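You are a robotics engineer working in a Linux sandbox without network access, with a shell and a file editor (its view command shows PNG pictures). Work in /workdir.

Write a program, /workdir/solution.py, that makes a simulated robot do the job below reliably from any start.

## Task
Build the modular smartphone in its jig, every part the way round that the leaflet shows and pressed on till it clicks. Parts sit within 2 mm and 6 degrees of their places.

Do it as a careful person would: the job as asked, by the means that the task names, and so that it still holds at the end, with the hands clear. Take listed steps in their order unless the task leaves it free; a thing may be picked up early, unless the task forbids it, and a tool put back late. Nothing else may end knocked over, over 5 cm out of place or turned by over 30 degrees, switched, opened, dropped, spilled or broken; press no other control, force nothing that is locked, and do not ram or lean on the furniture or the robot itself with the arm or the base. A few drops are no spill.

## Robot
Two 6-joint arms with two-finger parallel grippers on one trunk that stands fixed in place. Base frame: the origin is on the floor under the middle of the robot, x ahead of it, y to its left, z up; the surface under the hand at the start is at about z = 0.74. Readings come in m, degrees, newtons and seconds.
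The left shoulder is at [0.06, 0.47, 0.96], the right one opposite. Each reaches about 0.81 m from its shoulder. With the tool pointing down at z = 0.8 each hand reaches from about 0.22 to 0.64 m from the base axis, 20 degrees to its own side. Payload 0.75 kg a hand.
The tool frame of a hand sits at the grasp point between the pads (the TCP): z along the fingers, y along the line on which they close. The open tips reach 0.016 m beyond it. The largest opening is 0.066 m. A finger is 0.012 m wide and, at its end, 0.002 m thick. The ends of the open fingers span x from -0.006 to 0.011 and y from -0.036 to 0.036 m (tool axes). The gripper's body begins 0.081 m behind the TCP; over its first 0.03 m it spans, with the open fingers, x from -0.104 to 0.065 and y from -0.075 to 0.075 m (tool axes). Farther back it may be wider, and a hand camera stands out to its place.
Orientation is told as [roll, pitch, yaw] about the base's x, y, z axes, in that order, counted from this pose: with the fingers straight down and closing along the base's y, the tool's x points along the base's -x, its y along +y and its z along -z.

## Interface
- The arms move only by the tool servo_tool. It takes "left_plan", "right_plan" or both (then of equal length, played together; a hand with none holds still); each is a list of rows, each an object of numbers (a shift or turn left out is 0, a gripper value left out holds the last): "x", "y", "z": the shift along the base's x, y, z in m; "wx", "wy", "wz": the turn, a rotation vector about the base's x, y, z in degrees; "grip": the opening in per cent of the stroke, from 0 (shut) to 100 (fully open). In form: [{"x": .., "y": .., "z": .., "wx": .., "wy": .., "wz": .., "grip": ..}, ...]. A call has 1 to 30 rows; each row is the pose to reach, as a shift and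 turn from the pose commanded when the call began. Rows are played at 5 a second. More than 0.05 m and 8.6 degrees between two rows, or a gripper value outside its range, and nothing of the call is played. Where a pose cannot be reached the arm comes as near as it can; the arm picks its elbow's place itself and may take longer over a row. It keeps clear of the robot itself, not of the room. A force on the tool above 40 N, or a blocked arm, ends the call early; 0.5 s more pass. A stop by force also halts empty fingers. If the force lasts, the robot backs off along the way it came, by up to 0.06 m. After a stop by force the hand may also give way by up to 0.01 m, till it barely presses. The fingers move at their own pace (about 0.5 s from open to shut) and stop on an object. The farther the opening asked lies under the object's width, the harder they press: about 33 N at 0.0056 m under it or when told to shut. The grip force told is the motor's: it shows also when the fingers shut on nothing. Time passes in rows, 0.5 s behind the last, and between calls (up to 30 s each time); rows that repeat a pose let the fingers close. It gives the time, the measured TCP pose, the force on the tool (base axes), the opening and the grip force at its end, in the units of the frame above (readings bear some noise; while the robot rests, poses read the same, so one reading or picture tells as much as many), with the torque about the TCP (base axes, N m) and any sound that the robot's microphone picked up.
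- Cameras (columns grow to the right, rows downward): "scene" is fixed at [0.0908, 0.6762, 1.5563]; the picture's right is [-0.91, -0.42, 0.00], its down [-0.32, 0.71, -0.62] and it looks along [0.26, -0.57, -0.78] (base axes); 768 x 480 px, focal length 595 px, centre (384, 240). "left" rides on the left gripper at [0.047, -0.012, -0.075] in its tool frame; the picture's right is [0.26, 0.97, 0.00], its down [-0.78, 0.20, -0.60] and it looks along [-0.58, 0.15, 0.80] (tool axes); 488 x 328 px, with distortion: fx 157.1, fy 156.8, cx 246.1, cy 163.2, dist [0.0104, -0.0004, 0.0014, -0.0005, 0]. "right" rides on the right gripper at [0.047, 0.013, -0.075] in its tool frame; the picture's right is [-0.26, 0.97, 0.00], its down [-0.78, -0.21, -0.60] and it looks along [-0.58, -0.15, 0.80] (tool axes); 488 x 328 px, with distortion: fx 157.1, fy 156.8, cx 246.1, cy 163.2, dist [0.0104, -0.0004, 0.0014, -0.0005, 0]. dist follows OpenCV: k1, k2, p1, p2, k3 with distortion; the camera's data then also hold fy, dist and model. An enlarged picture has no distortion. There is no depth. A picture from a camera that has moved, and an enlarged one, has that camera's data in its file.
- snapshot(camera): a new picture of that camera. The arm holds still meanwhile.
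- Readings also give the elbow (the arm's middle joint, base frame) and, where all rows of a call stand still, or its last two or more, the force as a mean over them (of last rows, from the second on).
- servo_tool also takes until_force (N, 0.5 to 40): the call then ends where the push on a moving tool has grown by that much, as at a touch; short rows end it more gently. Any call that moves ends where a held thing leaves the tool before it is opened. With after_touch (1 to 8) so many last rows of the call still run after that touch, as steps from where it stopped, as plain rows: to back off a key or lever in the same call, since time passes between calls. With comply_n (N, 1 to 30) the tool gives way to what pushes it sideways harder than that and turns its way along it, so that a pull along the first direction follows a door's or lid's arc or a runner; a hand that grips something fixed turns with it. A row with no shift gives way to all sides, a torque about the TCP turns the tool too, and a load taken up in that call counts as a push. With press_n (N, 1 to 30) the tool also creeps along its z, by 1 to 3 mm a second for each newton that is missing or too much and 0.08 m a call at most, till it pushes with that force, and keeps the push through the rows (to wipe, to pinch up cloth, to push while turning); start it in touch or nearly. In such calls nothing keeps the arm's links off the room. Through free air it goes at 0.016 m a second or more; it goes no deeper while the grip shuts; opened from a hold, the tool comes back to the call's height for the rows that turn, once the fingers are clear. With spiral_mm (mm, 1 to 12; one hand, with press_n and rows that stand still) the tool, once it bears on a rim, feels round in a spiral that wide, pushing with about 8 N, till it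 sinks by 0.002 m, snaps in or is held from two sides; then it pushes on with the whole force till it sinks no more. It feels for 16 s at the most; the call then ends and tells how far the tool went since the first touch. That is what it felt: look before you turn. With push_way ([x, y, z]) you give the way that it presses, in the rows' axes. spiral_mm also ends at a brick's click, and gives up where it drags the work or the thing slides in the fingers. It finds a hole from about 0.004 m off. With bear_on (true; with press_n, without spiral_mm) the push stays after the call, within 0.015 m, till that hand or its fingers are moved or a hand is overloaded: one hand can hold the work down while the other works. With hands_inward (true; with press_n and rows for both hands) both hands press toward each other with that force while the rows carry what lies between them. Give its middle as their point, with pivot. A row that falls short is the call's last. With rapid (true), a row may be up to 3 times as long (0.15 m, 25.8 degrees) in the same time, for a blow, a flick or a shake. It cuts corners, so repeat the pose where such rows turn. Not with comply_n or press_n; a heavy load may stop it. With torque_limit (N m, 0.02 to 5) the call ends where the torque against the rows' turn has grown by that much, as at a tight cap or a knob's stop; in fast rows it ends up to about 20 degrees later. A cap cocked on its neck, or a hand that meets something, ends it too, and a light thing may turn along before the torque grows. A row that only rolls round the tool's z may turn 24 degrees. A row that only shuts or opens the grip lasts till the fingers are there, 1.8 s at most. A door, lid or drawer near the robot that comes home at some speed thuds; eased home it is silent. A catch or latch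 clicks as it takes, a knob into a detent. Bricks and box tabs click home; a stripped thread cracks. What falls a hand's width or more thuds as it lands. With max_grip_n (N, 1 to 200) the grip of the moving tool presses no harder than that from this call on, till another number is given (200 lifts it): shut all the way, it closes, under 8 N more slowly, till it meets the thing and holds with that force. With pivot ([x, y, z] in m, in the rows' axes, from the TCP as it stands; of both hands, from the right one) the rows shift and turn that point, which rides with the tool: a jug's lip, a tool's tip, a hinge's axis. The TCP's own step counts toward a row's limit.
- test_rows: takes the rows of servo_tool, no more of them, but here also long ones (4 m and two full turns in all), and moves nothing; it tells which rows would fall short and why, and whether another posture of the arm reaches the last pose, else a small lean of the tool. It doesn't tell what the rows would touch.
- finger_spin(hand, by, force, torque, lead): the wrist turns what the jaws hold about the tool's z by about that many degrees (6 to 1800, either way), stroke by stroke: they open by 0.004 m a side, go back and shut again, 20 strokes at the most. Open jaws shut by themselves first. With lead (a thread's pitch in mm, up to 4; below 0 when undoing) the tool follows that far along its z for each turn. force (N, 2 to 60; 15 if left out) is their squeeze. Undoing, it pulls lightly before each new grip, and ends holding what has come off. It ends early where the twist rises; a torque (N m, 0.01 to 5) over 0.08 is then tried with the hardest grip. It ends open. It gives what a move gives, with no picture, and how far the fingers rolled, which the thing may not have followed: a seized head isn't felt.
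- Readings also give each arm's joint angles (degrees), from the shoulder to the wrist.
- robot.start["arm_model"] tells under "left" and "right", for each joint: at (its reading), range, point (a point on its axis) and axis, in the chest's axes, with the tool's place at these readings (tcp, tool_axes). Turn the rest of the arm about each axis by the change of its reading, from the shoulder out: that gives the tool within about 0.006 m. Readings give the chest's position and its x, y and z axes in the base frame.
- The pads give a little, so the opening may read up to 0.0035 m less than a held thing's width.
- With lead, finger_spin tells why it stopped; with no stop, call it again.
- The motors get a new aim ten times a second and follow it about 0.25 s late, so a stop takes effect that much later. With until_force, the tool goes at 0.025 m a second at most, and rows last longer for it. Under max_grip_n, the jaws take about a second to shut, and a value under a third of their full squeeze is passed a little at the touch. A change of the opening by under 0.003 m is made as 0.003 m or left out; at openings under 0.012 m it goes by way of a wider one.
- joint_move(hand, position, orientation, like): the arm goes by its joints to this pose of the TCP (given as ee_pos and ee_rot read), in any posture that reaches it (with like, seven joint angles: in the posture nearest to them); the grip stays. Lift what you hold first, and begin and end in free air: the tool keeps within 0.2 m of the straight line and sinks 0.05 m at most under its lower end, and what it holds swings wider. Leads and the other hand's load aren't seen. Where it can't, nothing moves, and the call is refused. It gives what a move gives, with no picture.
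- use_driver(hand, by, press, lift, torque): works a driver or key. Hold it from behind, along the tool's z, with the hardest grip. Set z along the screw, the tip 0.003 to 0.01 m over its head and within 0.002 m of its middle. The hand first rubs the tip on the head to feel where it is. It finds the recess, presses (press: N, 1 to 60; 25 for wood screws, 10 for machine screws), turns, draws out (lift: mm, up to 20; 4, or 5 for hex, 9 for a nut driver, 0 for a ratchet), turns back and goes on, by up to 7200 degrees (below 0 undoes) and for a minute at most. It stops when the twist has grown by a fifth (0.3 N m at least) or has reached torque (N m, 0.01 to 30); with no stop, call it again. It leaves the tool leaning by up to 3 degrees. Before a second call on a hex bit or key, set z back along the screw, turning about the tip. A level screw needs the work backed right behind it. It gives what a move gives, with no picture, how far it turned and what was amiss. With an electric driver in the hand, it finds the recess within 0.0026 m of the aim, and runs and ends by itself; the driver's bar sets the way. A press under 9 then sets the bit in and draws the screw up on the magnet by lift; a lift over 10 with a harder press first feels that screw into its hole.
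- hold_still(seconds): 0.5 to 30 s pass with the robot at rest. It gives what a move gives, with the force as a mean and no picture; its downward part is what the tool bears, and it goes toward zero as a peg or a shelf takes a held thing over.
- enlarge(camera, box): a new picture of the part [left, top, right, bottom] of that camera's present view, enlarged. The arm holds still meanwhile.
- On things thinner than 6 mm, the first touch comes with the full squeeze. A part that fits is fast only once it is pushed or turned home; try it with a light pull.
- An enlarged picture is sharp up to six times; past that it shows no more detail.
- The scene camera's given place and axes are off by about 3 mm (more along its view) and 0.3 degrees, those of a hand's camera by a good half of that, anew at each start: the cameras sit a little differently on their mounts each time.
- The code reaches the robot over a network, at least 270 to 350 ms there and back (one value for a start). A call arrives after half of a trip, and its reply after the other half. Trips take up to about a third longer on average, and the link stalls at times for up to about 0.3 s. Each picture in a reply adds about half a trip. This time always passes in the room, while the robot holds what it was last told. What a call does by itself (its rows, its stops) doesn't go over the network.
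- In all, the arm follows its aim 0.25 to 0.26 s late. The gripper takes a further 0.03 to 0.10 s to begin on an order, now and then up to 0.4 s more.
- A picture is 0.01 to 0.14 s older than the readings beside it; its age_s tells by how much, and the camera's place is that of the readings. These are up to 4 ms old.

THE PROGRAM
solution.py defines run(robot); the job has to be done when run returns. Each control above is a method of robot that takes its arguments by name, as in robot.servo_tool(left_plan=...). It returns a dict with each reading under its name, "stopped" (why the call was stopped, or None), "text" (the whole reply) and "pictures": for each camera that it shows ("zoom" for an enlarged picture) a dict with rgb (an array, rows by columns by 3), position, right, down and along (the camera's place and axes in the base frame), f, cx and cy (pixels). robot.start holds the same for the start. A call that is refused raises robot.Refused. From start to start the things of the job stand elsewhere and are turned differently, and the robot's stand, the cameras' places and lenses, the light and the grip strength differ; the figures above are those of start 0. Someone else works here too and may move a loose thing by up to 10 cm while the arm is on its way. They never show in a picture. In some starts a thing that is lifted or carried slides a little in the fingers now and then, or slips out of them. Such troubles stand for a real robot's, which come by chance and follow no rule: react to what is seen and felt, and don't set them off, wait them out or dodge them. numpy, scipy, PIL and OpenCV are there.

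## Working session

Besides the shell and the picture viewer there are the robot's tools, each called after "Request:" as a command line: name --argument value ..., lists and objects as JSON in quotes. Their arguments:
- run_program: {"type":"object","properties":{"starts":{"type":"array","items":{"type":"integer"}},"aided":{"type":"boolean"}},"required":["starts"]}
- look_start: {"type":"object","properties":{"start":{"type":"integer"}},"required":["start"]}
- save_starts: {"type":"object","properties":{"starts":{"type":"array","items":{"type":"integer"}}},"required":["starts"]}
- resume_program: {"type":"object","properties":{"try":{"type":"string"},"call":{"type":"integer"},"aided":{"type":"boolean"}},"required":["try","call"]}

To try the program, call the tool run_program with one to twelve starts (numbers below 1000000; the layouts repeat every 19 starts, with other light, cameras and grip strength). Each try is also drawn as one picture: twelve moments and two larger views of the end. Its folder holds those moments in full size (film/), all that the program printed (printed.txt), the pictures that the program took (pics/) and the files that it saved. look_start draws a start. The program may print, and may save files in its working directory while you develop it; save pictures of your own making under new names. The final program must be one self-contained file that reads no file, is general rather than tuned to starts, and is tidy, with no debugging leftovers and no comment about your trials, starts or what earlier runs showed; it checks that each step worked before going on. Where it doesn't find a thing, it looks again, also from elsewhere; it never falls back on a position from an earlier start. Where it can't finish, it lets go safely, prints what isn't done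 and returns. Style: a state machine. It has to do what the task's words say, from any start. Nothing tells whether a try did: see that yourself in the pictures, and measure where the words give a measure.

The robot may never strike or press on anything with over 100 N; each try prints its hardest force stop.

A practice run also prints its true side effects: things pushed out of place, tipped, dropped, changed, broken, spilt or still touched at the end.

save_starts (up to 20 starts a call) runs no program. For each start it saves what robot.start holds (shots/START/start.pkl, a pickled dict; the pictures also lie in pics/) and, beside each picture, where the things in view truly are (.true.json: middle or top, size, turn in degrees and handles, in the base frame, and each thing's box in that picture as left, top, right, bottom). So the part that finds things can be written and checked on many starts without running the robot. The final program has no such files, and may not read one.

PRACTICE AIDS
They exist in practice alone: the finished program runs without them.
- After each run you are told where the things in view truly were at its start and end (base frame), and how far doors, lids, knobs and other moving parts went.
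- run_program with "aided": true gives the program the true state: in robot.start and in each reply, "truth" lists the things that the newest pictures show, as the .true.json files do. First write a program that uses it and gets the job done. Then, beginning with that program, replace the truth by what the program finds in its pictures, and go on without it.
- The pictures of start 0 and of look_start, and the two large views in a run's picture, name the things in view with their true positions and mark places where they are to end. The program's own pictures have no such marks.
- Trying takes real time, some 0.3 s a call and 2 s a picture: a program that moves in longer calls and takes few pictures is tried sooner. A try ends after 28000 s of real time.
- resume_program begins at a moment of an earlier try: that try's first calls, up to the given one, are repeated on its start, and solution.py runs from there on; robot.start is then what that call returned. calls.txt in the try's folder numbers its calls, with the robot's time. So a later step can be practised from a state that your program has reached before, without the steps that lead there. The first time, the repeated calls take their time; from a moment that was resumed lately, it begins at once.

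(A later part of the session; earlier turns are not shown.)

```bash
cd /workdir; cat dev/p5_task.py
```

```text
# ------------------------------------------------------------------- bench

LANDMARKS, LOOSE = ("jig", *BOARDS), ("back shell", "battery")
AROUND = np.array([(0, 0), (-50, 70), (-50, -70), (40, 70), (40, -70)])  # where to look for what was moved
MIDDLE, EXTENT = np.array([400.0, 0.0, 0.0]), 620  # the part of the bench that the arms can get at
# Places for the left hand that are out of the way; those for the right one lie opposite.
HOME, PARKING = (280, 110, 1050), (300, 440, 980)
ASIDE = (HOME, PARKING, (330, 700, 980))


def moved(bodies, motion):
    return [body.moved(motion @ body.pose) for body in bodies]


def square(point, half):
    return ring(*point[:2], 2 * half, 2 * half, point[2])


def gap(part, place):
    """How far the corners of a part are from where they are to be, seen from above."""
    return np.abs(apply(inverse(place), part.around(0)[:4]) - part.moved(np.eye(4)).around(0)[:4])[:, :2].max()


def identify(picture, bodies, others, doubt):
    """Fits bodies that were found by their outline in each way round, level and leaning, and returns the best fit."""
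    frame = bodies[0].pose
    leans = [(0, 0), (14, 0), (-14, 0), (0, 14), (0, -14)] if doubt[3] > 1 else [(0, 0)]
    starts = [frame @ pose(turn=about("xyz", (*lean, yaw))) @ inverse(frame) for lean in leans for yaw in (0, 180, 90, 270)]
    return max((Fit(picture, bodies, others, frame, doubt, (32, 24, 12, 6, 3, 2), start) for start in starts), key=lambda fit: fit.score)


class Bench:
    """What is known of the things on the bench, and the looks and moves that keep it up to date."""

    def __init__(self, robot):
        self.robot = robot
        self.arms = [Arm(robot, side) for side in ("left", "right")]
        self.scene = Picture(robot.start["pictures"]["scene"])
        self.things = {}
        self.bases = {}  # the landmark on which a part sits in its proper place
        self.front = None  # where the bench ends toward the robot
        self.lost = {}  # the parts that are looked for, as they were last seen
        self.hints = []  # the score and the place of each fit in the scene camera's latest search
        self.misses = []  # where the present part turned out not to be

    @property
    def jig(self):
        return self.things["jig"].pose

    def seat(self, name):
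        return self.jig @ pose(SEATS[name])

    def group(self, name):
        return [self.things[name]] + [self.things[part] for part, base in self.bases.items() if base == name]

    def besides(self, bodies):
        return [body for body in self.things.values() if body.name not in [other.name for other in bodies]]

    def cross(self, arm, tip, opening=None):
        """Takes a hand to a pose, over the top of everything on the bench."""
        shifts = [np.maximum((CLEAR - end[0, 3], 0, CARRY - arm.lowest(end)), 0) for end in (arm.tip, tip)]
        ends = [pose(shift) @ end for shift, end in zip(shifts, (arm.tip, tip)) if shift.max() > 1]
        near = np.all(np.abs(arm.miss(tip)) < (10, 10, 99, 10, 10, 10))
        arm.travel(*([] if near else ends), tip, opening=opening)

    def park(self, arm, place=PARKING):
        tip = pose(place * np.array([1, np.sign(arm.shoulder[1]), 1]), FINGERS_DOWN)
        if np.linalg.norm(arm.miss(tip)[:3]) > 70:
            self.cross(arm, tip)

    def park_both(self, place):
        """The hand that is farther over on the other one's side goes first."""
        for arm in sorted(self.arms, key=lambda arm: arm.tip[1, 3] * arm.shoulder[1]):
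            self.park(arm, place)

    def go(self, arm, tip, opening=None):
        """Takes a hand to a pose, with the other one out of its way."""
        self.park(self.arms[arm is self.arms[0]])
        self.cross(arm, tip, opening)

    def overlook(self, names):
        """Looks for these things with the scene camera, with the arms now here, now there. Tells whether all were found."""
        missing, self.hints = list(names), []
        for place in ASIDE:
            self.park_both(place)
            self.scene = Picture(self.robot.snapshot(camera="scene")["pictures"]["scene"]).moved(self.scene.pose)
            missing = [name for name in missing if not self.spot(name)]
            if not missing:
                break
        return not missing

    def spot(self, name):
        """Looks for one thing in the scene camera's picture. A landmark lies flat on the bench, which tells about the camera's place."""
        at = pose(MIDDLE + (TABLE + FLOOR_HEIGHT * (name == "jig")) * UP)
        if name in self.things:
            bodies = moved(self.group(name), at @ inverse(self.things[name].pose))
        else:
            bodies = [Body(name, at)] + [Body(part, at @ pose((x, y, POST_TOP))) for part, (x, y) in BOARDS.get(name, {}).items()]
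        others = self.besides(bodies) + [ROBOT]
        grain = np.clip(SIZES[name][1] / 28, 1, 3)
        for motion in search(self.scene, bodies, others if name in LANDMARKS else [], at[:3, 3], EXTENT, range(0, 360, 6), grain, 3):
            guess = moved(bodies, motion)
            picture = enlarge(self.robot, "scene", self.scene, guess[0].around(20))
            fit = identify(picture, guess, others, LYING_FLAT if name in LANDMARKS else LYING_ANYHOW)
            found = fit.motion @ guess[0].pose
            self.hints.append((fit.score, *guess[0].middle[:2]))
            if fit.score > 0.55 and (name in LANDMARKS or fit.score > 0.65 and evidence(picture, Body(name, found), others) > 0.5):
                level = flat(*found[:2, 3], at[2, 3], yaw_of(found)) @ inverse(found) if name in LANDMARKS else np.eye(4)
                self.scene.pose = level @ self.scene.pose
                self.things.update({body.name: body for body in moved(guess, level @ fit.motion)})
                self.bases.update({body.name: name for body in bodies[1:]})
                if name in SEATS:
                    self.things[name] = laid_down(self.things[name], self.scene.pose[:3, 3], others[:-1])
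                return True
        return False

    def find_front(self):
        """Follows the bare bench in the scene camera's picture from the things toward the robot, and returns where it ends."""
        things = list(self.things.values())
        corners = np.vstack([body.corners() for body in things])
        low, high = corners.min(0), corners.max(0)
        xs, ys = np.meshgrid(np.arange(high[0], low[0] - 90, -3), np.arange(low[1], high[1], 3), indexing="ij")
        ground = np.dstack([xs, ys, TABLE + 0 * xs])
        colours, shown = np.log(np.abs(self.scene.colours(self.scene.project(ground)[0])) + 20), self.scene.shows(ground)
        between = colours[shown & (xs > low[0]) & (distance(ground, things) > 10)]
        colour = np.median(between[between[:, 2] > np.median(between[:, 2]) - 0.2], axis=0)
        bare = np.sum(shown & (np.abs(colours - colour).max(-1) < 0.3), axis=1) > 15
        return xs[np.cumprod(bare | (xs[:, 0] > low[0])).sum() - 1, 0]

    def orient(self, arm):
        """Learns from two looks at the jig where an arm truly is."""
        for height, turns in ((110, (0,)), (90, (-60, 60))):
            self.go(*easiest([arm], viewpoints([arm], self.jig[:3, 3], height, turns), self.jig), STROKE)
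            if arm.oriented or arm.calibrate():
                self.take_bearings(arm, "jig")
        if not arm.oriented:
            raise Trouble("the fingertips aren't seen")

    def take_bearings(self, arm, name=None):
        """Learns from a picture of a landmark, the nearest one if none is named, where a hand truly is."""
        tip = arm.tip
        below = np.r_[tip[:2, 3], TABLE + POST_TOP]
        away, name = (0, name) if name else min((distance(below, [self.things[name]]), name) for name in LANDMARKS)
        if away > 40:
            return
        group = self.group(name)
        others = arm.bodies() + self.besides(group + arm.bodies())
        hidden = [np.abs(body.corners() - below)[:, :2].max() for body in others if body.name in SEATS and distance(tip[:3, 3], [body]) < 30]
        picture = arm.photo(square(below, max([40 + away, *hidden]) + 30) if tip[2, 3] < CARRY + 25 else group[0].around(30))
        doubt = (3, 3, 1.5, 0.5, 0.5, 0.6) if arm.oriented else (15, 15, 15, 5, 5, 5)
        fit = match(picture, group, others, pose(tip[:3, 3]), doubt, 25 if arm.oriented else 70, 8)
        if fit.score < 0.45:
            raise Trouble(f"the {name} isn't seen")
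        seen = inverse(fit.motion) @ tip
        miss = difference(tip, seen)
        if name != "jig" and (np.hypot(*miss[:2]) > 6 or abs(miss[5]) > 1.5):
            slide = flat(*tip[:2, 3], 0, miss[5]) @ flat(*-seen[:2, 3], 0)
            for body in group:
                body.pose = slide @ body.pose
            seen = slide @ seen
        arm.learn(seen @ inverse(arm.tip_in_tool), (1.5, 1.5, 1, 0.3, 0.3, 0.4))

    def locate(self, arm, part):
        """Fits a part near the place where it is thought to lie. A loose one is taken to rest on what is
        under it, unless another pose fits clearly better. Tells whether it is there."""
        picture, others, seat = arm.photo(part.around(6)), self.besides([part]), self.seat(part.name)
        if part.name in self.bases:
            guesses = [(part, ON_ITS_POST, 0)]
        elif part.upright and gap(part, seat) < 2.5:
            guesses = [(part.moved(flat(*part.pose[:2, 3], seat[2, 3] + RESTING_HEIGHT, yaw_of(part.pose))), LYING_LEVEL, 0), (part, LYING_ANYHOW, 0.08)]
        else:
            resting = [at_rest(part, picture.pose[:3, 3], others, share) for share in (0.85, 1.0)]
            guesses = [(guess, resting_doubt(guess), 0) for guess in resting] + [(part, LYING_ANYHOW, 0.08)]
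        score, found = 0.0, part
        for guess, doubt, margin in guesses:
            fit = match(picture, [guess], arm.bodies() + others, pose(guess.middle), doubt, 8, 12)
            if fit.score > score + margin:
                score, found = fit.score, guess.moved(fit.motion @ guess.pose)
            if score > 0.85:
                break
        there = score > 0.42 and (part.name in self.bases or evidence(picture, found, arm.bodies() + others) > -0.1)
        if there:
            part.pose = found.pose
        return there

    def check_hold(self, arm):
        """Measures how the part sits in the fingers. Tells whether it is seen there."""
        *hand, part = arm.bodies()
        fit = match(arm.photo(part.around(5)), [part], hand + self.besides([part]), arm.tip, IN_THE_FINGERS, 6, 8)
        if fit.score > 0.45:
            arm.held.pose = inverse(arm.tip) @ fit.motion @ part.pose
        return fit.score > 0.45

    def sight(self, name, point, height, span):
        """Looks for a part within span of a point, with a hand at that height. Returns the evidence and the part for each sighting."""
        tips = viewpoints(self.arms, point, height, (-90, -60, -30, 0, 30, 60, 90))
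        if not self.front < point[0] < self.jig[0, 3] + 230 or min(strain(arm, tips, self.jig).min() for arm in self.arms) > 10:
            return []
        arm, tip = easiest(self.arms, tips, self.jig)
        try:
            self.go(arm, tip, STROKE)
            self.take_bearings(arm)
        except Trouble as trouble:
            print(f"looking for the {name}: {trouble}")
        picture = arm.photo(square(point, span + 0.25 * np.linalg.norm(SIZES[name])))
        seen = sightings(picture, name, point, span, arm.bodies(), list(self.things.values()))
        return [(weight - 0.5 * sum(np.linalg.norm(part.middle - miss) < 6 for miss in self.misses), part)
                for weight, part in seen if part.middle[0] > self.front]

    def suspects(self, name, places):
        """Yields the points around these places that look from high up as if the part lay there, each point once."""
        spots = []
        for place in places:
            for weight, part in sorted(self.sight(name, np.r_[place, TABLE + 10], 55, 70), key=lambda sighting: -sighting[0]):
                if weight > 0.1 and all(np.linalg.norm(part.middle - spot) > 12 for spot in spots):
                    spots.append(part.middle)
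                    yield part.middle

    def rounds(self, name, last):
        """Yields the spots for each round of the search, and the evidence that will do at its end: where the
        part was last seen and around there; where the scene camera hints at it; all over the bench."""
        if last:
            below = at_rest(last, last.middle + 100 * UP, list(self.things.values())).middle
            yield itertools.chain([below], self.suspects(name, below[:2] + AROUND)), 0.7
        self.overlook([name])
        self.things.pop(name, None)
        yield self.suspects(name, [place for _, *place in sorted(self.hints, reverse=True)[:3]]), 1.0
        xs, ys = np.arange(max(self.front + 70, 260), self.jig[0, 3] + 200, 100), self.jig[1, 3] + np.arange(-500, 401, 100)
        start = (last.pose if last else self.jig)[:2, 3]
        yield self.suspects(name, sorted(itertools.product(xs, ys), key=lambda place: np.hypot(*(place - start)))), 0.2

    def find(self, name):
        """Looks closely at one spot after the other till a part is seen beyond doubt, or else takes the likeliest sighting.
        The way in which it last lay decides among those that look alike. Tells whether it was found."""
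        self.bases.pop(name, None)
        last = self.lost[name] = self.things.pop(name, self.lost.get(name))
        best, found = 0.0, None
        for spots, enough in self.rounds(name, last):
            for spot in spots:
                for weight, part in self.sight(name, spot, 35, 8 + 0.5 * np.linalg.norm(SIZES[name])):
                    weight -= np.linalg.norm(difference(part.pose, last.pose if last else self.jig)[3:]) / 1500
                    if weight > best:
                        best, found = weight, part
                if best > 1.2:
                    break
            if best > enough:
                self.things[name] = found
                return True
        return False


# ----------------------------------------------------------- state machine

PAD_GIVE = 1.2  # the opening reads that much less than the width of what is held
PUSHES = (12, 20, 28, 33, 37)
TROUBLES_ALLOWED, PLANS_ALLOWED, PRESSES_ALLOWED = 8, 30, 5  # for each part


class Assembly:
    """The state machine. Each state is a method that returns the next one."""

    def __init__(self, robot):
        self.bench = Bench(robot)
        self.to_do = list(SEATS)
        self.arm = self.route = None
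        self.failed = []  # the poses in which the fingers failed to take the present part
        self.hold_seen = False
        self.troubles = self.plans = self.presses = 0

    @property
    def part(self):
        return self.bench.things[self.to_do[0]]

    @property
    def clicked(self):
        """Whether one more catch has taken than has let go."""
        return sum(arm.clicks - len(arm.pops) for arm in self.bench.arms) > 0

    @property
    def gripping(self):
        return abs(self.arm.opening + PAD_GIVE - self.route.width) < 2

    def run(self):
        state = self.survey
        while state:
            try:
                state = state()
            except (Trouble, self.bench.robot.Refused) as trouble:
                print(f"{self.to_do[0] if self.to_do else 'parking'}: {trouble}")
                self.troubles += 1
                if self.troubles > TROUBLES_ALLOWED + 3:
                    break
                state = self.recover if self.troubles <= TROUBLES_ALLOWED and self.to_do else self.give_up
        print("Not done: " + ", ".join(self.to_do) if self.to_do else "The phone is built.")

    def survey(self):
        """Finds what lies on the bench with the scene camera, and where the arms truly are."""
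        bench = self.bench
        bench.overlook([name for name in (*LANDMARKS, *LOOSE) if name in BOARDS or name not in bench.things])
        if not all(name in bench.things for name in LANDMARKS):
            raise Trouble("the jig or a board isn't seen")
        bench.front = bench.front or bench.find_front()
        for arm in bench.arms:
            bench.orient(arm)
        return self.plan

    def plan(self):
        """Decides what the present part needs next."""
        bench, name = self.bench, self.to_do[0]
        self.plans += 1
        if self.clicked:
            return self.advance
        if self.plans > PLANS_ALLOWED:
            return self.give_up
        if name not in bench.things:
            return self.find
        if self.part.upright and gap(self.part, bench.seat(name)) < 1.5 and self.presses < PRESSES_ALLOWED:
            return self.press
        self.route = Route(self.part, bench.seat(name), bench.besides([self.part]), bench.arms, bench.jig, bench.front, self.failed)
        self.arm = self.route.arm
        return self.pick

    def pick(self):
        bench, arm, part, route = self.bench, self.arm, self.part, self.route
        planned = part.pose
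        self.failed.append(planned @ route.grip)
        bench.go(arm, raised(part.pose @ route.grip, 30), route.width + route.spare)
        bench.take_bearings(arm)
        if not bench.locate(arm, part):
            return self.missed
        if np.abs(difference(part.pose, planned)).max() > 8:
            self.failed.pop()
            return self.plan
        arm.settle(raised(part.pose @ route.grip, 10), (1.5, 1.5, 1.2))
        if not bench.locate(arm, part):
            return self.missed
        arm.settle(part.pose @ route.grip, (1.2, 0.6, 1.2), touch=2.0 if part.upright else 3.0)
        bench.bases.pop(part.name, None)
        arm.grip(route.width - 6)
        if not self.gripping:
            if arm.opening < 2:
                bench.misses.append(part.middle)
            raise Trouble("the fingers didn't close on the part")
        self.failed.clear()
        held = inverse(arm.tip) @ part.pose
        held[1, 3] -= (held @ route.grip)[1, 3]  # the fingers centre it
        arm.held, self.presses = part.moved(held), 0
        arm.step(raised(arm.tip, max(CARRY - 20 - part.pose[2, 3], 12)))
        self.hold_seen = bench.check_hold(arm)
        return self.turn if route.purpose == "turn" else self.set_down

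    def missed(self):
        """The part isn't seen where it was thought to be."""
        self.bench.misses.append(self.part.middle)
        return self.find

    def turn(self):
        """Stands a part that isn't upright on an edge and lets go, so that it tips over toward upright."""
        bench, arm = self.bench, self.arm
        tip = self.route.goal @ inverse(arm.held.pose)
        bench.go(arm, raised(tip, 23))
        arm.settle(raised(tip, 7), (2.5, 2, 1.5), touch=8)
        if not arm.land(tip, 1.5):
            arm.land(raised(tip, -3), 1.5)
        arm.ease_off()
        self.let_go(8)
        return self.find

    def set_down(self):
        bench, arm, last = self.bench, self.arm, self.route.purpose == "seat"
        goal = raised(self.route.goal, RESTING_HEIGHT * last)

        def above(height=0.0):
            return raised(goal @ inverse(arm.held.pose), height)

        def measure():
            """Where the picture is too dark to show the hold, its last measure stands."""
            bench.take_bearings(arm)
            self.hold_seen |= bench.check_hold(arm)

        def within(tolerance):
            return gap(arm.bodies()[-1], goal) < tolerance + 2 * (not last)

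        bench.go(arm, above(23))
        measure()
        arm.settle(above(7), (1.5, 1.5, 0.8))
        measure()
        if last and not self.hold_seen:
            raise Trouble("the part isn't seen in the fingers")
        for attempt in arm.landings(above, 0.7, 14):
            down = within(2.0) and arm.bears_at(goal[2, 3])
            if self.clicked or down and within(0.8) or attempt % 4 == 3:
                arm.ease_off()
                if self.clicked:
                    return self.release
                measure()
                if down and within(0.8):
                    return self.release
        raise Trouble("the part doesn't come down in its place")

    def let_go(self, spare):
        arm = self.arm
        self.part.pose = arm.bodies()[-1].pose
        arm.held = None
        arm.grip(self.route.width + spare)
        arm.step(raised(arm.tip, 12))

    def release(self):
        self.let_go(4)
        return self.plan if self.clicked else self.inspect

    def inspect(self):
        bench, arm = self.bench, self.arm
        arm.travel(raised(arm.tip, 8), opening=max(arm.opening, 35))
        bench.take_bearings(arm)
        return self.plan if bench.locate(arm, self.part) else self.find

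    def press(self):
        """Presses the present part, at first gently. If a catch was heard to let go, the parts near that place get their turn."""
        bench, seated = self.bench, self.bench.group("jig")[1:]
        pops = [place for arm in bench.arms for place in arm.pops]
        suspects = [self.part] + sorted(seated, key=lambda body: min([distance(place, [body]) for place in pops], default=0))[:3 * bool(pops)]
        part = suspects[self.presses % len(suspects)]
        self.presses += 1
        arm, tip = pressing_pose(part.name, bench.seat(part.name), [body for body in seated if body is not part], bench.arms, bench.jig)
        self.arm = arm
        bench.go(arm, raised(tip, 16), 0)
        bench.take_bearings(arm)
        arm.settle(raised(tip, 6), (1.5, 1.5, 1.5))
        for _ in arm.landings(lambda: tip, 1.5, 10):
            if self.clicked:
                break
            if np.hypot(*arm.miss(tip)[:2]) < 1.1:
                arm.press(PUSHES[:3 + self.presses // 2])
                break
        arm.step(raised(arm.tip, 12))
        return self.plan if self.clicked else self.inspect

    def advance(self):
        bench, name = self.bench, self.to_do.pop(0)
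        bench.things[name], bench.bases[name] = Body(name, bench.seat(name)), "jig"
        print(f"{name}: clicked into its seat")
        self.troubles = self.plans = self.presses = 0
        self.failed, bench.misses = [], []
        for arm in bench.arms:
            arm.clicks, arm.pops = 0, []
        return self.plan if self.to_do else self.finish

    def find(self):
        if not self.bench.find(self.to_do[0]):
            raise Trouble("the part isn't found")
        return self.plan

    def recover(self):
        """Backs off upward, and goes on according to what the hand still holds."""
        arm = self.arm
        if not arm:
            return self.survey
        if arm.held and (self.clicked or not self.gripping):
            self.part.pose, arm.held = arm.bodies()[-1].pose, None
        if arm.squeezing and not arm.held:
            arm.grip(arm.opening + 5)
        arm.step(raised(arm.tip, max(CARRY - arm.lowest(arm.tip), 0)))
        if arm.held:
            return self.put_aside
        if self.clicked:
            return self.plan
        return self.survey if self.troubles % 3 == 0 else self.find

    def put_aside(self):
        """Chooses a free place where what the hand holds can be set down, to be taken anew."""
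        bench, arm = self.bench, self.arm
        part, others = self.part, bench.besides([self.part])
        tips = resting_places(part, others, bench.arms, bench.front) @ lying(part.name, part.face) @ inverse(arm.held.pose)
        _, tip = easiest([arm], tips, bench.jig, headroom(tips, others))
        self.route.goal, self.route.purpose = tip @ arm.held.pose, "rest"
        return self.set_down

    def give_up(self):
        """Lowers what the hand still holds onto what is under it, and lets go."""
        arm = self.arm
        if arm and arm.held:
            part = arm.bodies()[-1]
            corners = part.corners()
            ground = np.maximum(surface(corners, self.bench.besides([part]), 1), TABLE)
            down = raised(arm.tip, -np.min(corners[:, 2] - ground))
            arm.held = None
            try:
                arm.step(down)
            finally:
                arm.grip(arm.opening + 6)
        return self.finish

    def finish(self):
        self.bench.park_both(HOME)


def run(robot):
    Assembly(robot).run()
```

```bash
cd /workdir; cat dev/p4_plan.py; cat dev/p0_head.py
```

```text
# ---------------------------------------------------------------- planning

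CARRY = 790.0  # the height at which the fingertips, or what they hold, cross the bench
CLEAR = 270.0  # and how far they then stay ahead of the robot

# The leaflet's order, with each part's seat in the frame.
SEATS = {name: (*POCKETS[name], 0) for name in ("battery", "logic board", "silver camera", "gold camera", "earpiece", "red camera")}
SEATS["chip shield"] = (-45, -17, 3)
SEATS.update({name: (*POCKETS[name], 0) for name in ("vibration module", "headphone module", "socket board", "card reader", "speaker")})
SEATS.update({"flex strip": (9.5, 3.8, 4), "back shell": (0, 0, 0.4), "lens bezel": (-52, 22, 11.5)})

RESTING_HEIGHT = 1.2  # a part lies that far above its seat till it is pressed


def box_holds(name):
    """Holds across a box's width and across its length: in the middle, or toward an end where something is in the way."""
    size = SIZES[name]
    height = 2.2 if name == "battery" else 1.0 if size[2] < 4 else 1.6
    return [(height * UP + end * min(size[1 - across] / 2 - 1, 6) * np.eye(3)[1 - across], turn, size[across], 1.5 * abs(end))
            for turn, across in ((0, 1), (90, 0)) for end in (0, -1, 1)]


# Where the fingertips take hold of a part, how they are turned, the width that they close on,
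# and a cost for holds that are less sure.
HOLDS = {name: box_holds(name) for name in SEATS}
HOLDS.update({"socket board": [((0, 0, 1.0), 0, 28, 0), ((0, -8.5, 1.0), 90, 14, 3)],
              "flex strip": [((0, 0, 2.6), 0, 7.1, 0), ((0, 0, 3.2), 90, 22, 3)],
              "back shell": [((6, 0, 16), turn, 33.4, 0) for turn in range(0, 180, 30)]})
SPARES = {15: 0.0, 9: 0.2, 6: 0.6, 4: 1.4}  # how much wider than a part the fingers may open to take it, and at what cost
# Where a part is pressed.
PRESS_POINTS = {name: (0, 0, SHAPES[name][-1].corners[:, 2].max()) for name in SEATS}
PRESS_POINTS.update({"flex strip": (0, 0, 5.2), "back shell": (6, 0, 22)})

TILTS = np.arange(-48, 49, 4)
RELAY_COST = 2.5
ROBOT = Body("robot", np.eye(4), [block(0, 0, 362, 1300, 800, 842, BLACK, vague=True),
                                  *[disc(60, y, 160, 842, 1000, BLACK, vague=True) for y in (-470, 470)]])
KEEP_OUT = Body("robot", np.eye(4), [block(0, 0, 362, 1300, TABLE, 842, BLACK), *ROBOT.solids[1:]])


def leaning_tip(point, turn, tilt, shift):
    """A pose of the fingertips, tilted about the line on which they close. Their lower corner is at the
    height of point, and their middle is moved by shift so that this corner comes nearer to it."""
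    lift = TIP_WIDTH / 2 * abs(np.sin(np.radians(tilt)))
    return pose(point, about("z", turn) @ FINGERS_DOWN) @ pose((np.sign(tilt) * shift, 0, -lift), about("y", tilt))


def crowding(tips, openings, obstacles):
    """A cost for how near the fingers come to other things, at each of these poses and openings."""
    outline = np.array([(x * (5 + 0.25 * up), side * (out + 0.45 * up), -up, 1)
                        for x in (-1, 0, 1) for side in (-1, 1) for out, up in ((0.1, 0), *[(2, up) for up in (0, 2, 5, 8, 11, 15)])])
    points = outline + openings[:, None, None] / 2 * np.sign(outline) * (0, 1, 0, 0)
    near = [body for body in obstacles if distance(tips[0, :3, 3], [body]) < 70]
    return 0.4 * np.maximum(1 - distance((points @ tips.transpose(0, 2, 1))[..., :3], near).min(1), 0) ** 2


def likeness(tips, tip):
    """How like one pose of the fingertips each of some others is (0 to 1)."""
    apart = np.sum((tips - tip)[:, :3, 2:] ** 2 / (0.3 ** 2, 6 ** 2), axis=(1, 2))
    return np.exp(-apart) * (tips[:, :3, 1] @ tip[:3, 1]) ** 2


def hand_at(tips):
    return HAND_POINTS @ tips[..., :3, :3].swapaxes(-1, -2) + tips[..., None, :3, 3]


def headroom(tips, obstacles):
    """A cost for how near the body of a leaning hand comes to the bench and the things on it."""
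    hand = hand_at(tips)
    room = hand[..., 2] - TABLE
    low = room < 45
    if low.any():
        room[low] = np.minimum(room[low], distance(hand[low], obstacles))
    return np.where(room.min(-1) > 8, (np.maximum(16 - room.min(-1), 0) / 3) ** 2, np.inf)


def lying_holds(part):
    """Holds for a part that isn't upright, in the axes of its footing: across the middle or near an end."""
    stands = lying(part.name, part.face)
    core = apply(stands, SHAPES[part.name][part.name == "flex strip"].corners)
    middle, size, whole = (core.min(0) + core.max(0)) / 2, np.ptp(core, axis=0), np.ptp(part.moved(stands).corners(), axis=0)
    middle[2] = max(whole[2] - 7, 1.2)
    return [(middle + end * max(size[1 - across] / 2 - 4, 0) * np.eye(3)[1 - across], turn, size[across], 0.3 * abs(end))
            for turn, across in ((0, 1), (90, 0)) for end in (-1, 0, 1) if whole[across] < min(size[across] + 4, STROKE - 4)]


class Grips:
    """The ways to hold a part: the poses of the fingertips in the part's axes, and the widths that they close on.
    A hand that leans toward its camera's side sees the bench at a slant, so a fallen part is rather taken otherwise."""

    def __init__(self, part):
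        base, holds = (np.eye(4), HOLDS[part.name]) if part.upright else (inverse(lying(part.name, part.face)), lying_holds(part))
        ways = [(base @ leaning_tip(point, turn + half, tilt, min(abs(tilt) / 6, 2.5)), width,
                 cost + max(width + 9 - STROKE, 0) + 4 * (tilt < -20 and not part.upright))
                for point, turn, width, cost in holds for half in (0, 180) for tilt in TILTS]
        if not ways:
            raise Trouble("the part can't be taken as it lies")
        self.poses, self.widths, self.costs = map(np.array, zip(*ways))


def strain(arm, tips, jig):
    """How awkward each of these poses of the fingertips is for an arm; infinite where it is out of reach.
    The hand keeps away from the robot, its camera most of all, and from the leaflet, which leans back beyond the work."""
    _, lift, elbow, roll, pitch, twist = arm.joints_for(tips).T
    raised_elbow = arm.joints_for(raised(tips, 40))[:, 2]
    tilt = np.degrees(np.arccos(np.clip(-tips[:, 2, 2], -1, 1)))
    slant = np.degrees(np.arccos(-tips[:, 2, :3] @ unit(arm.tip_in_tool[:3, 3] - arm.mount[:3, 3])))
    hand = hand_at(tips)
    leaflet = np.maximum(jig[0, 3] + 95, tips[:, :1, 3] + 45) + 0.5 * (hand[..., 2] - TABLE) - hand[..., 0]
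    room = np.minimum(distance(hand, [KEEP_OUT]) - 15 * (HAND_POINTS[:, 0] < -80), leaflet).min(1)
    cost = (tilt / 18) ** 2 + (slant / 70) ** 2 + (twist / 400) ** 2 + (np.maximum(arm.keep_off - room, 0) / 6) ** 2
    cost += np.maximum(34 - elbow, 0) / 12 + (np.maximum(lift - 74, 0) / 2.5) ** 2
    within = (lift < 78) & (elbow > 22) & (raised_elbow > 18) & (pitch > 12) & (pitch < 120) & (np.abs(roll) < 100) & (np.abs(twist) < 165)
    return np.where(within, cost, np.inf)


def easiest(arms, tips, jig, extra=0.0):
    """The arm and the pose that are least awkward, with an extra cost for each pose."""
    costs = np.array([strain(arm, tips, jig) for arm in arms]) + extra
    if not np.isfinite(costs.min()):
        raise Trouble("out of reach")
    arm, way = np.unravel_index(costs.argmin(), costs.shape)
    return arms[arm], tips[way]


def viewpoints(arms, point, height, turns=(0,)):
    """Poses of the fingertips that point at a place from that far, upright or leaning toward a shoulder."""
    tips = []
    for arm, turn, tilt in itertools.product(arms, turns, range(0, 51, 5)):
        lean = Rotation.from_rotvec(tilt * unit(np.cross(UP, arm.shoulder - point)), degrees=True).as_matrix()
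        tips.append(pose(point, lean @ about("z", turn) @ FINGERS_DOWN) @ pose((0, 0, -height)))
    return np.array(tips)


def pressing_pose(name, seat, others, arms, jig):
    """The arm and the pose for pressing a part with the shut fingers. The push has to go through the part's
    middle, so fingers that lean bear on it with their lower corner. Upright ones keep it level."""
    ways = list(itertools.product(range(0, 360, 30), TILTS))
    tips = seat @ np.array([leaning_tip(PRESS_POINTS[name], turn, tilt, TIP_WIDTH / 2 * np.cos(np.radians(tilt))) for turn, tilt in ways])
    arm, tip = easiest(arms, tips, jig, 2 * crowding(tips, np.zeros(len(tips)), others) + [1.0 * (tilt != 0) for _, tilt in ways])
    return arm, raised(tip, RESTING_HEIGHT)


def resting_places(part, others, arms, front):
    """Level poses for a part with free room around: on a board, on its pad, or on the table between the other
    things and its front edge. Those that are nearest to both shoulders are taken, and those nearest to the part."""
    boards = [body for body in others if body.name in BOARDS]
    length, width, _ = SIZES[part.name]
    corners = np.vstack([body.corners() for body in [part, *others]])[:, :2]
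    nearest = front + max(length, width, 50) / 2
    outline = ConvexHull(np.vstack([corners, corners * (0, 1) + (nearest - 10, 0)]))
    grid = np.array(list(itertools.product(*map(np.arange, (nearest, outline.min_bound[1]), outline.max_bound, (6, 10)))))
    grid = grid[(grid @ outline.equations[:, :2].T + outline.equations[:, 2]).max(1) < -9]
    outer = np.array([(x * length, y * width, 0) for x in np.linspace(-0.5, 0.5, 9) for y in (-0.5, 0, 0.5)])
    feet = (0.7 * outer + (3, 0, 0) * np.sign(outer) if length < 90 and part.upright else outer + 9 * np.sign(outer)) - UP
    places = []
    for level in (TABLE, TABLE + BOARD_TOP, TABLE + POST_TOP):
        higher = [Body(body.name, body.pose, [solid]) for body in others for solid in body.solids[:None if body in boards else 2]
                  if apply(body.pose, solid.corners)[:, 2].max() > level + 1]
        spots = np.c_[grid, np.full(len(grid), level)]
        spots = spots[(distance(spots, higher) > min(length, width) / 2 + 11) & ((level == TABLE) | (distance(spots - UP, boards) < 0))]
        orders = [np.argsort(np.max([np.linalg.norm(spots - end, axis=1) for end in ends], axis=0))[:120]
                  for ends in ([arm.shoulder for arm in arms], [part.pose[:3, 3]])]
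        for yaw, order in itertools.product(yaw_of(boards[-1].pose) + np.arange(0, 360, 30), orders):
            turn, at = about("z", yaw), spots[order, None]
            free = distance(at + outer @ turn.T, higher).min(1) > 11
            free &= (level == TABLE) | (distance(at + feet @ turn.T, boards).max(1) < 0)
            places += [pose(spot, turn) for spot in at[free, 0][:30:10]]
    if not places:
        raise Trouble("there is no free place")
    return np.array(places)


def leanings(part):
    """The poses in which a part that isn't upright may be let go: standing on one edge, and nearer to upright than
    it lies now. From upside down that is on its side at least; from its side it has to lean so far that it tips over."""
    poses = []
    for way, lean in itertools.product([(1, 0, 0), (-1, 0, 0), (0, 1, 0), (0, -1, 0)], range(0, 91 if part.face is FACES[1] else 41, 5)):
        edge = way * SIZES[part.name] / 2
        leaning = pose(edge, Rotation.from_rotvec(lean * np.cross(UP, way), degrees=True).as_matrix()) @ pose(-edge)
        poses.append(raised(leaning, -part.moved(leaning).corners()[:, 2].min()))
    return np.array(poses)


def rightings(part, grips, places, others, arms, jig):
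    """For each arm and each grip: the cost and the pose of the best way to turn a part toward upright on one of these places."""
    poses = leanings(part)
    costs, goals = np.full((len(arms), len(grips.poses)), np.inf), np.zeros((len(arms), len(grips.poses), 4, 4))
    for way, (grip, width) in enumerate(zip(grips.poses, grips.widths)):
        tips = poses @ grip
        drops = np.maximum(0.5 + np.abs(tips[:, 2, :2]) @ (TIP_WIDTH / 2, width / 2 + 2) - tips[:, 2, 3], 0)
        tips[:, 2, 3] += TABLE + drops
        falls = np.array([tilt_of(leaning) for leaning in poses]) / 3 + drops / 2
        total = falls + headroom(tips, []) + (np.degrees(np.arccos(np.clip(-tips[:, 2, 2], -1, 1))) / 18) ** 2
        if np.isfinite(total.min()):
            best = total.argmin()
            ends = places @ raised(poses[best], drops[best])
            cost = np.array([strain(arm, ends @ grip, jig) for arm in arms]) + headroom(ends @ grip, others)
            costs[:, way], goals[:, way] = cost.min(1) + falls[best], ends[cost.argmin(1)]
    return costs, goals


class Route:
    """How a part gets from where it lies toward its seat: the arm, the grip, and where it is set down. A part that
    isn't upright is turned first. If no one grip suits both ends, the part is set down in between and taken anew."""

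    def __init__(self, part, seat, others, arms, jig, front, failed):
        grips = Grips(part)
        tips = part.pose @ grips.poses
        parts = [body for body in others if body.name in SEATS]

        def costs(at):
            return np.array([strain(arm, at @ grips.poses, jig) for arm in arms]) + headroom(at @ grips.poses, others)

        opened = np.array([3 * crowding(tips, grips.widths + spare - 1, others) + cost for spare, cost in SPARES.items()])
        taking = costs(part.pose) + opened.min(0) + grips.costs + sum(4 * likeness(tips, tip) for tip in failed)
        if part.upright:
            ending = costs(seat) + crowding(seat @ grips.poses, grips.widths + 4, parts) + grips.costs
            self.purpose, goals = "seat", seat
        else:
            ending, goals = rightings(part, grips, resting_places(part, others, arms, front), others, arms, jig)
            self.purpose, ending = "turn", ending + grips.costs
        total = taking + ending
        self.cost = total.min()
        if not self.cost < taking.min() + ending.min() + RELAY_COST:
            for place in resting_places(part, others, arms, front) @ lying(part.name, part.face):
                resting = costs(place)
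                cost = (taking + resting).min() + (resting + ending).min() + RELAY_COST
                if cost < self.cost:
                    self.purpose, goals, self.cost, total = "rest", place, cost, taking + resting
        if not np.isfinite(self.cost):
            raise Trouble("out of reach")
        arm, way = np.unravel_index(total.argmin(), total.shape)
        self.arm, self.grip, self.width = arms[arm], grips.poses[way], grips.widths[way]
        self.goal = goals[arm, way] if self.purpose == "turn" else goals
        self.spare = list(SPARES)[opened[:, way].argmin()]
"""Builds the modular smartphone in its jig.

The things of the job are described as small solid models. Their edges are
fitted to the pictures, which tells where a hand truly is, where a part lies and
how it sits in the fingers. A state machine takes the parts in the leaflet's
order: find, pick, set into the pocket, press till it clicks, check.

Lengths are in mm, poses are 4 x 4 matrices in the base frame.
"""
import copy
import itertools

import cv2
import numpy as np
from scipy.spatial import ConvexHull
from scipy.spatial.transform import Rotation

UP = np.array([0.0, 0.0, 1.0])
FINGERS_DOWN = np.diag([-1.0, 1.0, -1.0])


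# ---------------------------------------------------------------- geometry

def pose(at=(0, 0, 0), turn=None):
    matrix = np.eye(4)
    matrix[:3, 3] = at
    if turn is not None:
        matrix[:3, :3] = turn
    return matrix


def about(axis, degrees):
    """The turn about the x, y or z axis, or about several in a row."""
    return Rotation.from_euler(axis, degrees, degrees=True).as_matrix()


def flat(x, y, z, yaw=0.0):
    return pose((x, y, z), about("z", yaw))


def inverse(matrix):
    return pose(-matrix[:3, :3].T @ matrix[:3, 3], matrix[:3, :3].T)


def apply(matrix, points):
    return np.asarray(points, float) @ matrix[:3, :3].T + matrix[:3, 3]


def to_vector(matrix):
    """A pose as its shift and its rotation vector in degrees."""
    return np.r_[matrix[:3, 3], Rotation.from_matrix(matrix[:3, :3]).as_rotvec(degrees=True)]


def from_vector(vector):
    return pose(vector[:3], Rotation.from_rotvec(vector[3:], degrees=True).as_matrix())


def difference(first, second):
    """How far one pose is from another, along and about the base's axes."""
    return to_vector(pose((first - second)[:3, 3], first[:3, :3] @ second[:3, :3].T))


def raised(matrix, height):
    return pose(height * UP) @ matrix


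def yaw_of(matrix):
    return np.degrees(np.arctan2(matrix[1, 0], matrix[0, 0]))


def tilt_of(matrix):
    return np.degrees(np.arccos(np.clip(matrix[2, 2], -1, 1)))


def wrap(degrees, period=360.0):
    return (degrees + period / 2) % period - period / 2


def unit(vectors):
    return vectors / (np.linalg.norm(vectors, axis=-1, keepdims=True) + 1e-12)
```

```bash
cd /workdir; sed -n 230,423p dev/p2_vision.py; cat tmp/drop.py; cat tmp/ed.py
```

```text
    pixels, valid = picture.project(ground)[0], picture.shows(ground, 1)
    if hiding:
        valid[valid] = Cast(picture, pixels[valid], hiding).body < 0
    view = outlines(picture.softened(middle, grain).colours(pixels), valid)
    patch = picture.project(ground_grid(middle, half, grain))[0].reshape(-1, 2)
    shape, matches, model, drawn_at = (2 * half + 1,) * 2, [], None, None
    for yaw in yaws:
        turn = pose(middle) @ flat(0, 0, 0, yaw) @ pose(-middle)
        if model is None or abs(yaw - drawn_at) > 20:
            drawn = Cast(picture, patch, [body.moved(turn @ body.pose) for body in bodies])
            model, drawn_at = drawn.colour.reshape(*shape, 3).astype(np.float32), yaw
        turned = cv2.warpAffine(model, cv2.getRotationMatrix2D((half, half), drawn_at - yaw, 1), shape, borderValue=BENCH)
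        template = outlines(turned, np.ones(shape, bool))
        match = sum(cv2.matchTemplate(view[..., k:k + 3], template[..., k:k + 3], cv2.TM_CCORR) for k in (0, 3))
        matches.append(match / np.sum(template ** 2))
    return [pose(middle) @ flat(*shift * grain, 0, yaws[which]) @ pose(-middle) for _, shift, which in peaks(matches, count, max(3, half // 2))]


def match(picture, bodies, others, frame, doubt, span, turn):
    """Fits bodies near where they are thought to be. A fit that reaches farther, or starts from where a
    search within span mm and turn degrees finds them, is taken only if it is clearly better."""
    best, wide = (Fit(picture, bodies, others, frame, doubt, reaches) for reaches in ((4, 3, 2), (16, 8, 4, 2)))
    if wide.score > best.score + 0.04:
        best = wide
    if best.score < 0.7:
        middle = bodies[0].pose[:3, 3]
        grain = max(np.hypot(*SIZES[bodies[0].name][:2]) / 120, picture.project(middle)[1] / picture.f, 0.3)
        start, = search(picture, bodies, [], middle, span, np.arange(-turn, turn + 1, 4), grain)
        found = Fit(picture, bodies, others, frame, doubt, (12, 6, 3, 2), start)
        if found.score > best.score + 0.08:
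            best = found
    return best


def surface(points, bodies, side):
    """The height of some bodies over each point, seen from above (side 1) or from below (-1)."""
    eye = points.mean(0) + side * 1e5 * UP
    camera = Picture(dict(rgb=np.zeros((1, 1, 3)), f=1e5, cx=0, cy=0, position=eye / 1000, right=(1, 0, 0), down=(0, -side, 0), along=-side * UP))
    return eye[2] - side * Cast(camera, camera.project(points)[0], bodies).depth


def at_rest(part, eye, others, share=1.0):
    """Moves a part along the line of sight and lets it lean, so that it rests on what is under that share of it."""
    middle, ray, heading = part.middle, part.middle - eye, flat(0, 0, 0, yaw_of(part.footing))
    level = part.moved(heading @ lying(part.name, part.face))
    halves = np.abs(part.face @ SIZES[part.name])[:2] * share / 2 - 0.4
    grid = apply(heading, list(itertools.product(*[np.linspace(-half, half, 2 + int(2 * half)) for half in halves], [0])))
    under = surface(grid, [level], -1)
    grid, under = grid[np.isfinite(under)], under[np.isfinite(under)]
    for _ in range(2):
        lifts = np.maximum(surface(grid + middle, others, 1), TABLE) - under
        planes = ConvexHull(np.vstack([grid + lifts[:, None] * UP, (0, 0, 0)])).equations
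        plane = max(planes[planes[:, 2] > 0.05], key=lambda plane: plane[3] / plane[2])
        middle = middle + ray * ((level.middle[2] - plane[3]) / plane[2] - middle[2]) / ray[2]
    lean = Rotation.align_vectors([plane[:3]], [UP])[0].as_matrix()
    return part.moved(pose(middle, lean) @ pose(-level.middle) @ level.pose)


def laid_down(part, eye, others):
    """Slides a part along the line of sight till it touches what is under it."""
    length, width, height = SIZES[part.name]
    shares = np.linspace(-0.47, 0.47, 7)
    faces = apply(part.pose, list(itertools.product(shares * length, shares * width, (0, height))))
    shifts = np.arange(-50, 50, 0.25)[:, None] * unit(part.middle - eye)
    points = faces + shifts[:, None]
    near = [body for body in others if distance(part.middle, [body]) < 50 + length + width]
    touches = np.minimum(distance(points, near), points[..., 2] - TABLE).min(1) < 0
    return part.moved(pose(shifts[np.argmax(touches)] * touches.any()) @ part.pose)


def resting_doubt(part):
    """How far a part that rests on something may be off; the more it leans, the less sure is its lean."""
    lean = 0.7 + 0.3 * tilt_of(part.footing)
    return 4, 4, 0.7 + 0.1 * lean, lean, lean, 6


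def misfit(view, balance, colours, shiny=False):
    """How unlike the tones of a picture are to these colours. Light ones may also show a highlight."""
    plain = unlike(view, tone(colours) + balance, np.where(shiny, 0.85, 0.6)[..., None])
    glaring = unlike(view, np.minimum(tone(2 * colours + 50) + balance, tone(255)), 0.3) + 0.05
    return np.where(colours.max(-1) > 150, np.minimum(plain, glaring), plain)


def evidence(picture, part, others):
    """How much better a picture agrees with the models if a part is among them. Its outline and its details
    count, unless the other things have an edge there too, and its colours. A part in full view gets about 2."""
    edges, (length, width, _) = Edges(picture, [part], others), SIZES[part.name]
    if len(edges.points) < 15:
        return -1.0
    scale = picture.f / picture.project(part.middle)[1]
    step, detail = SPACING / scale, edges.edge >= len(part.solids[0].edges)
    offsets, clarity = edges.find(picture, edges.points, max(2, 0.375 * scale))
    votes = np.minimum(3 * clarity, 1) * (np.abs(offsets) < 1.5 * edges.blur) - 0.5
    across = picture.project(edges.points)[0] + np.linspace(-scale, scale, 5)[:, None, None] * edges.normals
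    known = np.ptp(Cast(picture, across.reshape(-1, 2), others).colour.reshape(5, -1, 3), axis=0).max(1) > 15
    votes[known & (votes > 0)] = 0
    shape = np.sum(votes[~detail]) / max(np.sum(~detail), 1) + np.sum(votes[detail]) / max(np.sum(detail), 20 / step)
    pixels = np.dstack(np.meshgrid(*[np.arange(2.0, size, SPACING) for size in picture.size]))
    view, pixels = tone(picture.colours(pixels)).reshape(-1, 3), pixels.reshape(-1, 2)
    drawn, bare = Cast(picture, pixels, [part] + others), Cast(picture, pixels, others)
    balance, inside = np.median(view - tone(drawn.colour), axis=0), drawn.body == 0
    misfits = misfit(view[inside], balance, drawn.colour[inside], drawn.shiny[inside])
    gains = np.clip(4 * (unlike(view, tone(bare.colour) + balance)[inside] - misfits), -1, 1)
    return 2 * shape + 1.4 * np.sum(gains) * step ** 2 / (length * width) - 2 * np.sum(np.minimum(misfits, 0.4)) / max(len(misfits), 1)


def directions(tones):
    """The edges of a top view: how strong they are (0 to 1) and which way they run, as two numbers for each pixel."""
    smooth = cv2.GaussianBlur(tones, (0, 0), 1.0)
    across, down = (cv2.Sobel(smooth, cv2.CV_32F, *way, scale=0.125) for way in ((1, 0), (0, 1)))
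    return [np.sum(product, axis=2) / (np.sum(across ** 2 + down ** 2, axis=2) + 0.05 ** 2) for product in (across ** 2 - down ** 2, 2 * across * down)]


class TopView:
    """A picture laid flat within span of a place, to look in it for a part of that radius. What counts
    are the colours and edges that the known bodies don't account for."""

    def __init__(self, picture, bodies, middle, span, radius):
        self.picture, self.grain = picture, max(radius / 40, span / 130, 0.35)
        self.half, self.slide = int(radius / self.grain) + 4, int(span / self.grain)
        self.patch = picture.project(ground_grid(middle, self.half, self.grain))[0]
        ground = ground_grid(middle, self.half + self.slide, self.grain)
        pixels = picture.project(ground)[0]
        bare = Cast(picture, pixels.reshape(-1, 2), bodies)
        hidden = np.isin(bare.body, [number for number, body in enumerate(bodies) if body.name == "finger"])
        self.shown = picture.shows(ground, 1) & ~hidden.reshape(ground.shape[:2])
        self.view, model = tone(picture.softened(middle, self.grain).colours(pixels)), tone(bare.colour.reshape(ground.shape))
        self.balance = np.median((self.view - model)[self.shown | ~self.shown.any()], axis=0)
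        play = max(int(1 / self.grain), 1)
        shifts = itertools.product((-play, 0, play), repeat=2)
        self.oddness = np.min([unlike(self.view, np.roll(model, shift, (0, 1)) + self.balance) for shift in shifts], axis=0)
        known = cv2.dilate(np.hypot(*directions(model)), np.ones((2 * play + 1,) * 2))
        self.edges = [layer * self.shown * (1 - 0.7 * known) for layer in directions(self.view)]
        self.gains = {}

    def gain(self, colour):
        """How much better a colour suits each pixel than that of the known bodies."""
        if tuple(colour) not in self.gains:
            misfits = misfit(self.view, self.balance, colour, shiny=np.ptp(colour) < 10 and colour[0] > 110)
            self.gains[tuple(colour)] = self.shown * (np.clip(4 * (self.oddness - misfits), -1, 1) - np.minimum(misfits, 0.4))
        return self.gains[tuple(colour)]

    def scores(self, part):
        """How well a part suits the picture at each shift from the middle."""
        drawn = Cast(self.picture, self.patch.reshape(-1, 2), [part])
        colours = np.where(drawn.body[:, None] < 0, 999, drawn.colour.round()).reshape(*self.patch.shape[:2], 3)
        outline, area = directions(tone(colours)), np.sum(drawn.body == 0)
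        layers = [(edges, 2 * own / np.sum(np.square(outline))) for edges, own in zip(self.edges, outline)]
        for colour, count in zip(*np.unique(drawn.colour[drawn.body == 0].round(), axis=0, return_counts=True)):
            if count > 0.04 * area:
                layers.append((self.gain(colour), np.all(colours == colour, axis=2) / area))
        return sum(cv2.matchTemplate(np.float32(layer), np.float32(template), cv2.TM_CCORR) for layer, template in layers)


def guesses(picture, name, middle, span, bodies):
    """Slides and turns a part, lying on each of its faces, within span of a place. Returns it in the likeliest poses, the best first."""
    size, found = SIZES[name], []
    view = TopView(picture, bodies, middle, span, np.linalg.norm(size) / 2)
    yaws = np.arange(0, 90, 15 if np.linalg.norm(size) < 32 else 6)
    for face, quarter in itertools.product([face for face in FACES[:3] + FACES[4:5] if abs(face[2] @ size) < 45], range(0, 360, 90)):
        parts = [Body(name, pose(middle, about("z", quarter + yaw) @ face) @ pose(-size[2] / 2 * UP)) for yaw in yaws]
        for score, shift, which in peaks([view.scores(part) for part in parts], 3, view.half):
            found.append((score, parts[which].moved(flat(*shift * view.grain, 0) @ parts[which].pose)))
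    return [part for _, part in sorted(found, key=lambda guess: -guess[0])]


def sightings(picture, name, place, span, hand, others):
    """Fits the best guesses for a part within span of a place. Then it turns the best one over within
    its outline, and lets it lean on something. Returns the evidence and the part for each."""
    eye, middle = picture.pose[:3, 3], pose(SIZES[name][2] / 2 * UP)

    def fitted(part, doubt, reaches):
        return part.moved(Fit(picture, [part], hand + others, pose(part.middle), doubt, reaches).motion @ part.pose)

    def resting(part, stages):
        for reaches in stages:
            part = at_rest(part, eye, others)
            part = fitted(part, resting_doubt(part), reaches)
        return evidence(picture, part, hand + others), part

    def leaning(part, axis, angle):
        part = part.moved(pose(part.middle, Rotation.from_rotvec(angle * axis, degrees=True).as_matrix()) @ pose(-part.middle) @ part.pose)
        part = laid_down(fitted(part, LYING_ANYHOW, (24, 12, 6)), eye, others)
        part = fitted(part, (4, 4, 1, 10, 10, 6), (8, 4, 2))
        return evidence(picture, part, hand + others) - 0.4, part

    def best():
        return max(seen, key=lambda sighting: sighting[0])

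    seen = [resting(part, ((24, 12, 6), (8, 4), (4, 2))) for part in guesses(picture, name, place, span, hand + others)[:12]]
    _, part = best()
    seen += [resting(part.moved(part.pose @ middle @ pose(turn=about(axis, 180)) @ inverse(middle)), ((8, 4), (4, 2))) for axis in "xyz"]
    weight, part = best()
    return seen + [leaning(part, axis, angle) for axis in part.footing[:3, :2].T for angle in (-25, 25) if 0 < weight < 1.5]
import sys; sys.path.insert(0,'/workdir/dev')
import dbg, sol, pickle, os
from sol import *
from dbg import say
def run(robot): dbg.harness(robot,sol,body)
seed=int(os.getcwd().split('start')[-1].split('_')[0]); rng=np.random.default_rng(seed)
DONE=set()
def body(robot):
    orig=Assembly.set_down
    def set_down(A):
        b,arm,name=A.bench,A.arm,A.to_do[0]
        if name in DONE or rng.random()<.3: DONE.add(name); return orig(A)
        DONE.add(name)
        tip=raised(A.route.goal@inverse(arm.held.pose),23); b.park(b.arms[arm is b.arms[0]])
        ends=[pose(np.maximum((CLEAR-e[0,3],0,CARRY-arm.lowest(e)),0))@e for e in (arm.tip,tip)]
        line=arm.line(arm.joints_for(ends[0]),arm.joints_for(ends[1])); L=np.linalg.norm((ends[1]-ends[0])[:3,3])
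        k=int(np.clip(30*(rng.uniform(25,90)/L if rng.random()<.6 else rng.uniform(.5,1)),1,30))
        arm.travel(ends[0],arm.tip_at(line[k])); say('DROP',name,arm.tip[:3,3]); arm.grip(A.route.width+8); arm.grip(0)
        raise Trouble('dropped on purpose')
    Assembly.set_down=set_down
    Assembly(robot).run()
def sub(f,a,b,n=1):
    f='/workdir/dev/'+f; s=open(f).read(); assert s.count(a)>=1,(f,a); assert n==0 or s.count(a)==n,(f,a,s.count(a)); open(f,'w').write(s.replace(a,b))
def between(f,a,b,new):
    f='/workdir/dev/'+f; s=open(f).read(); i=s.index(a); j=s.index(b,i); open(f,'w').write(s[:i]+new+s[j:])
A,P,T,V='p3_arm.py','p4_plan.py','p5_task.py','p2_vision.py'
```

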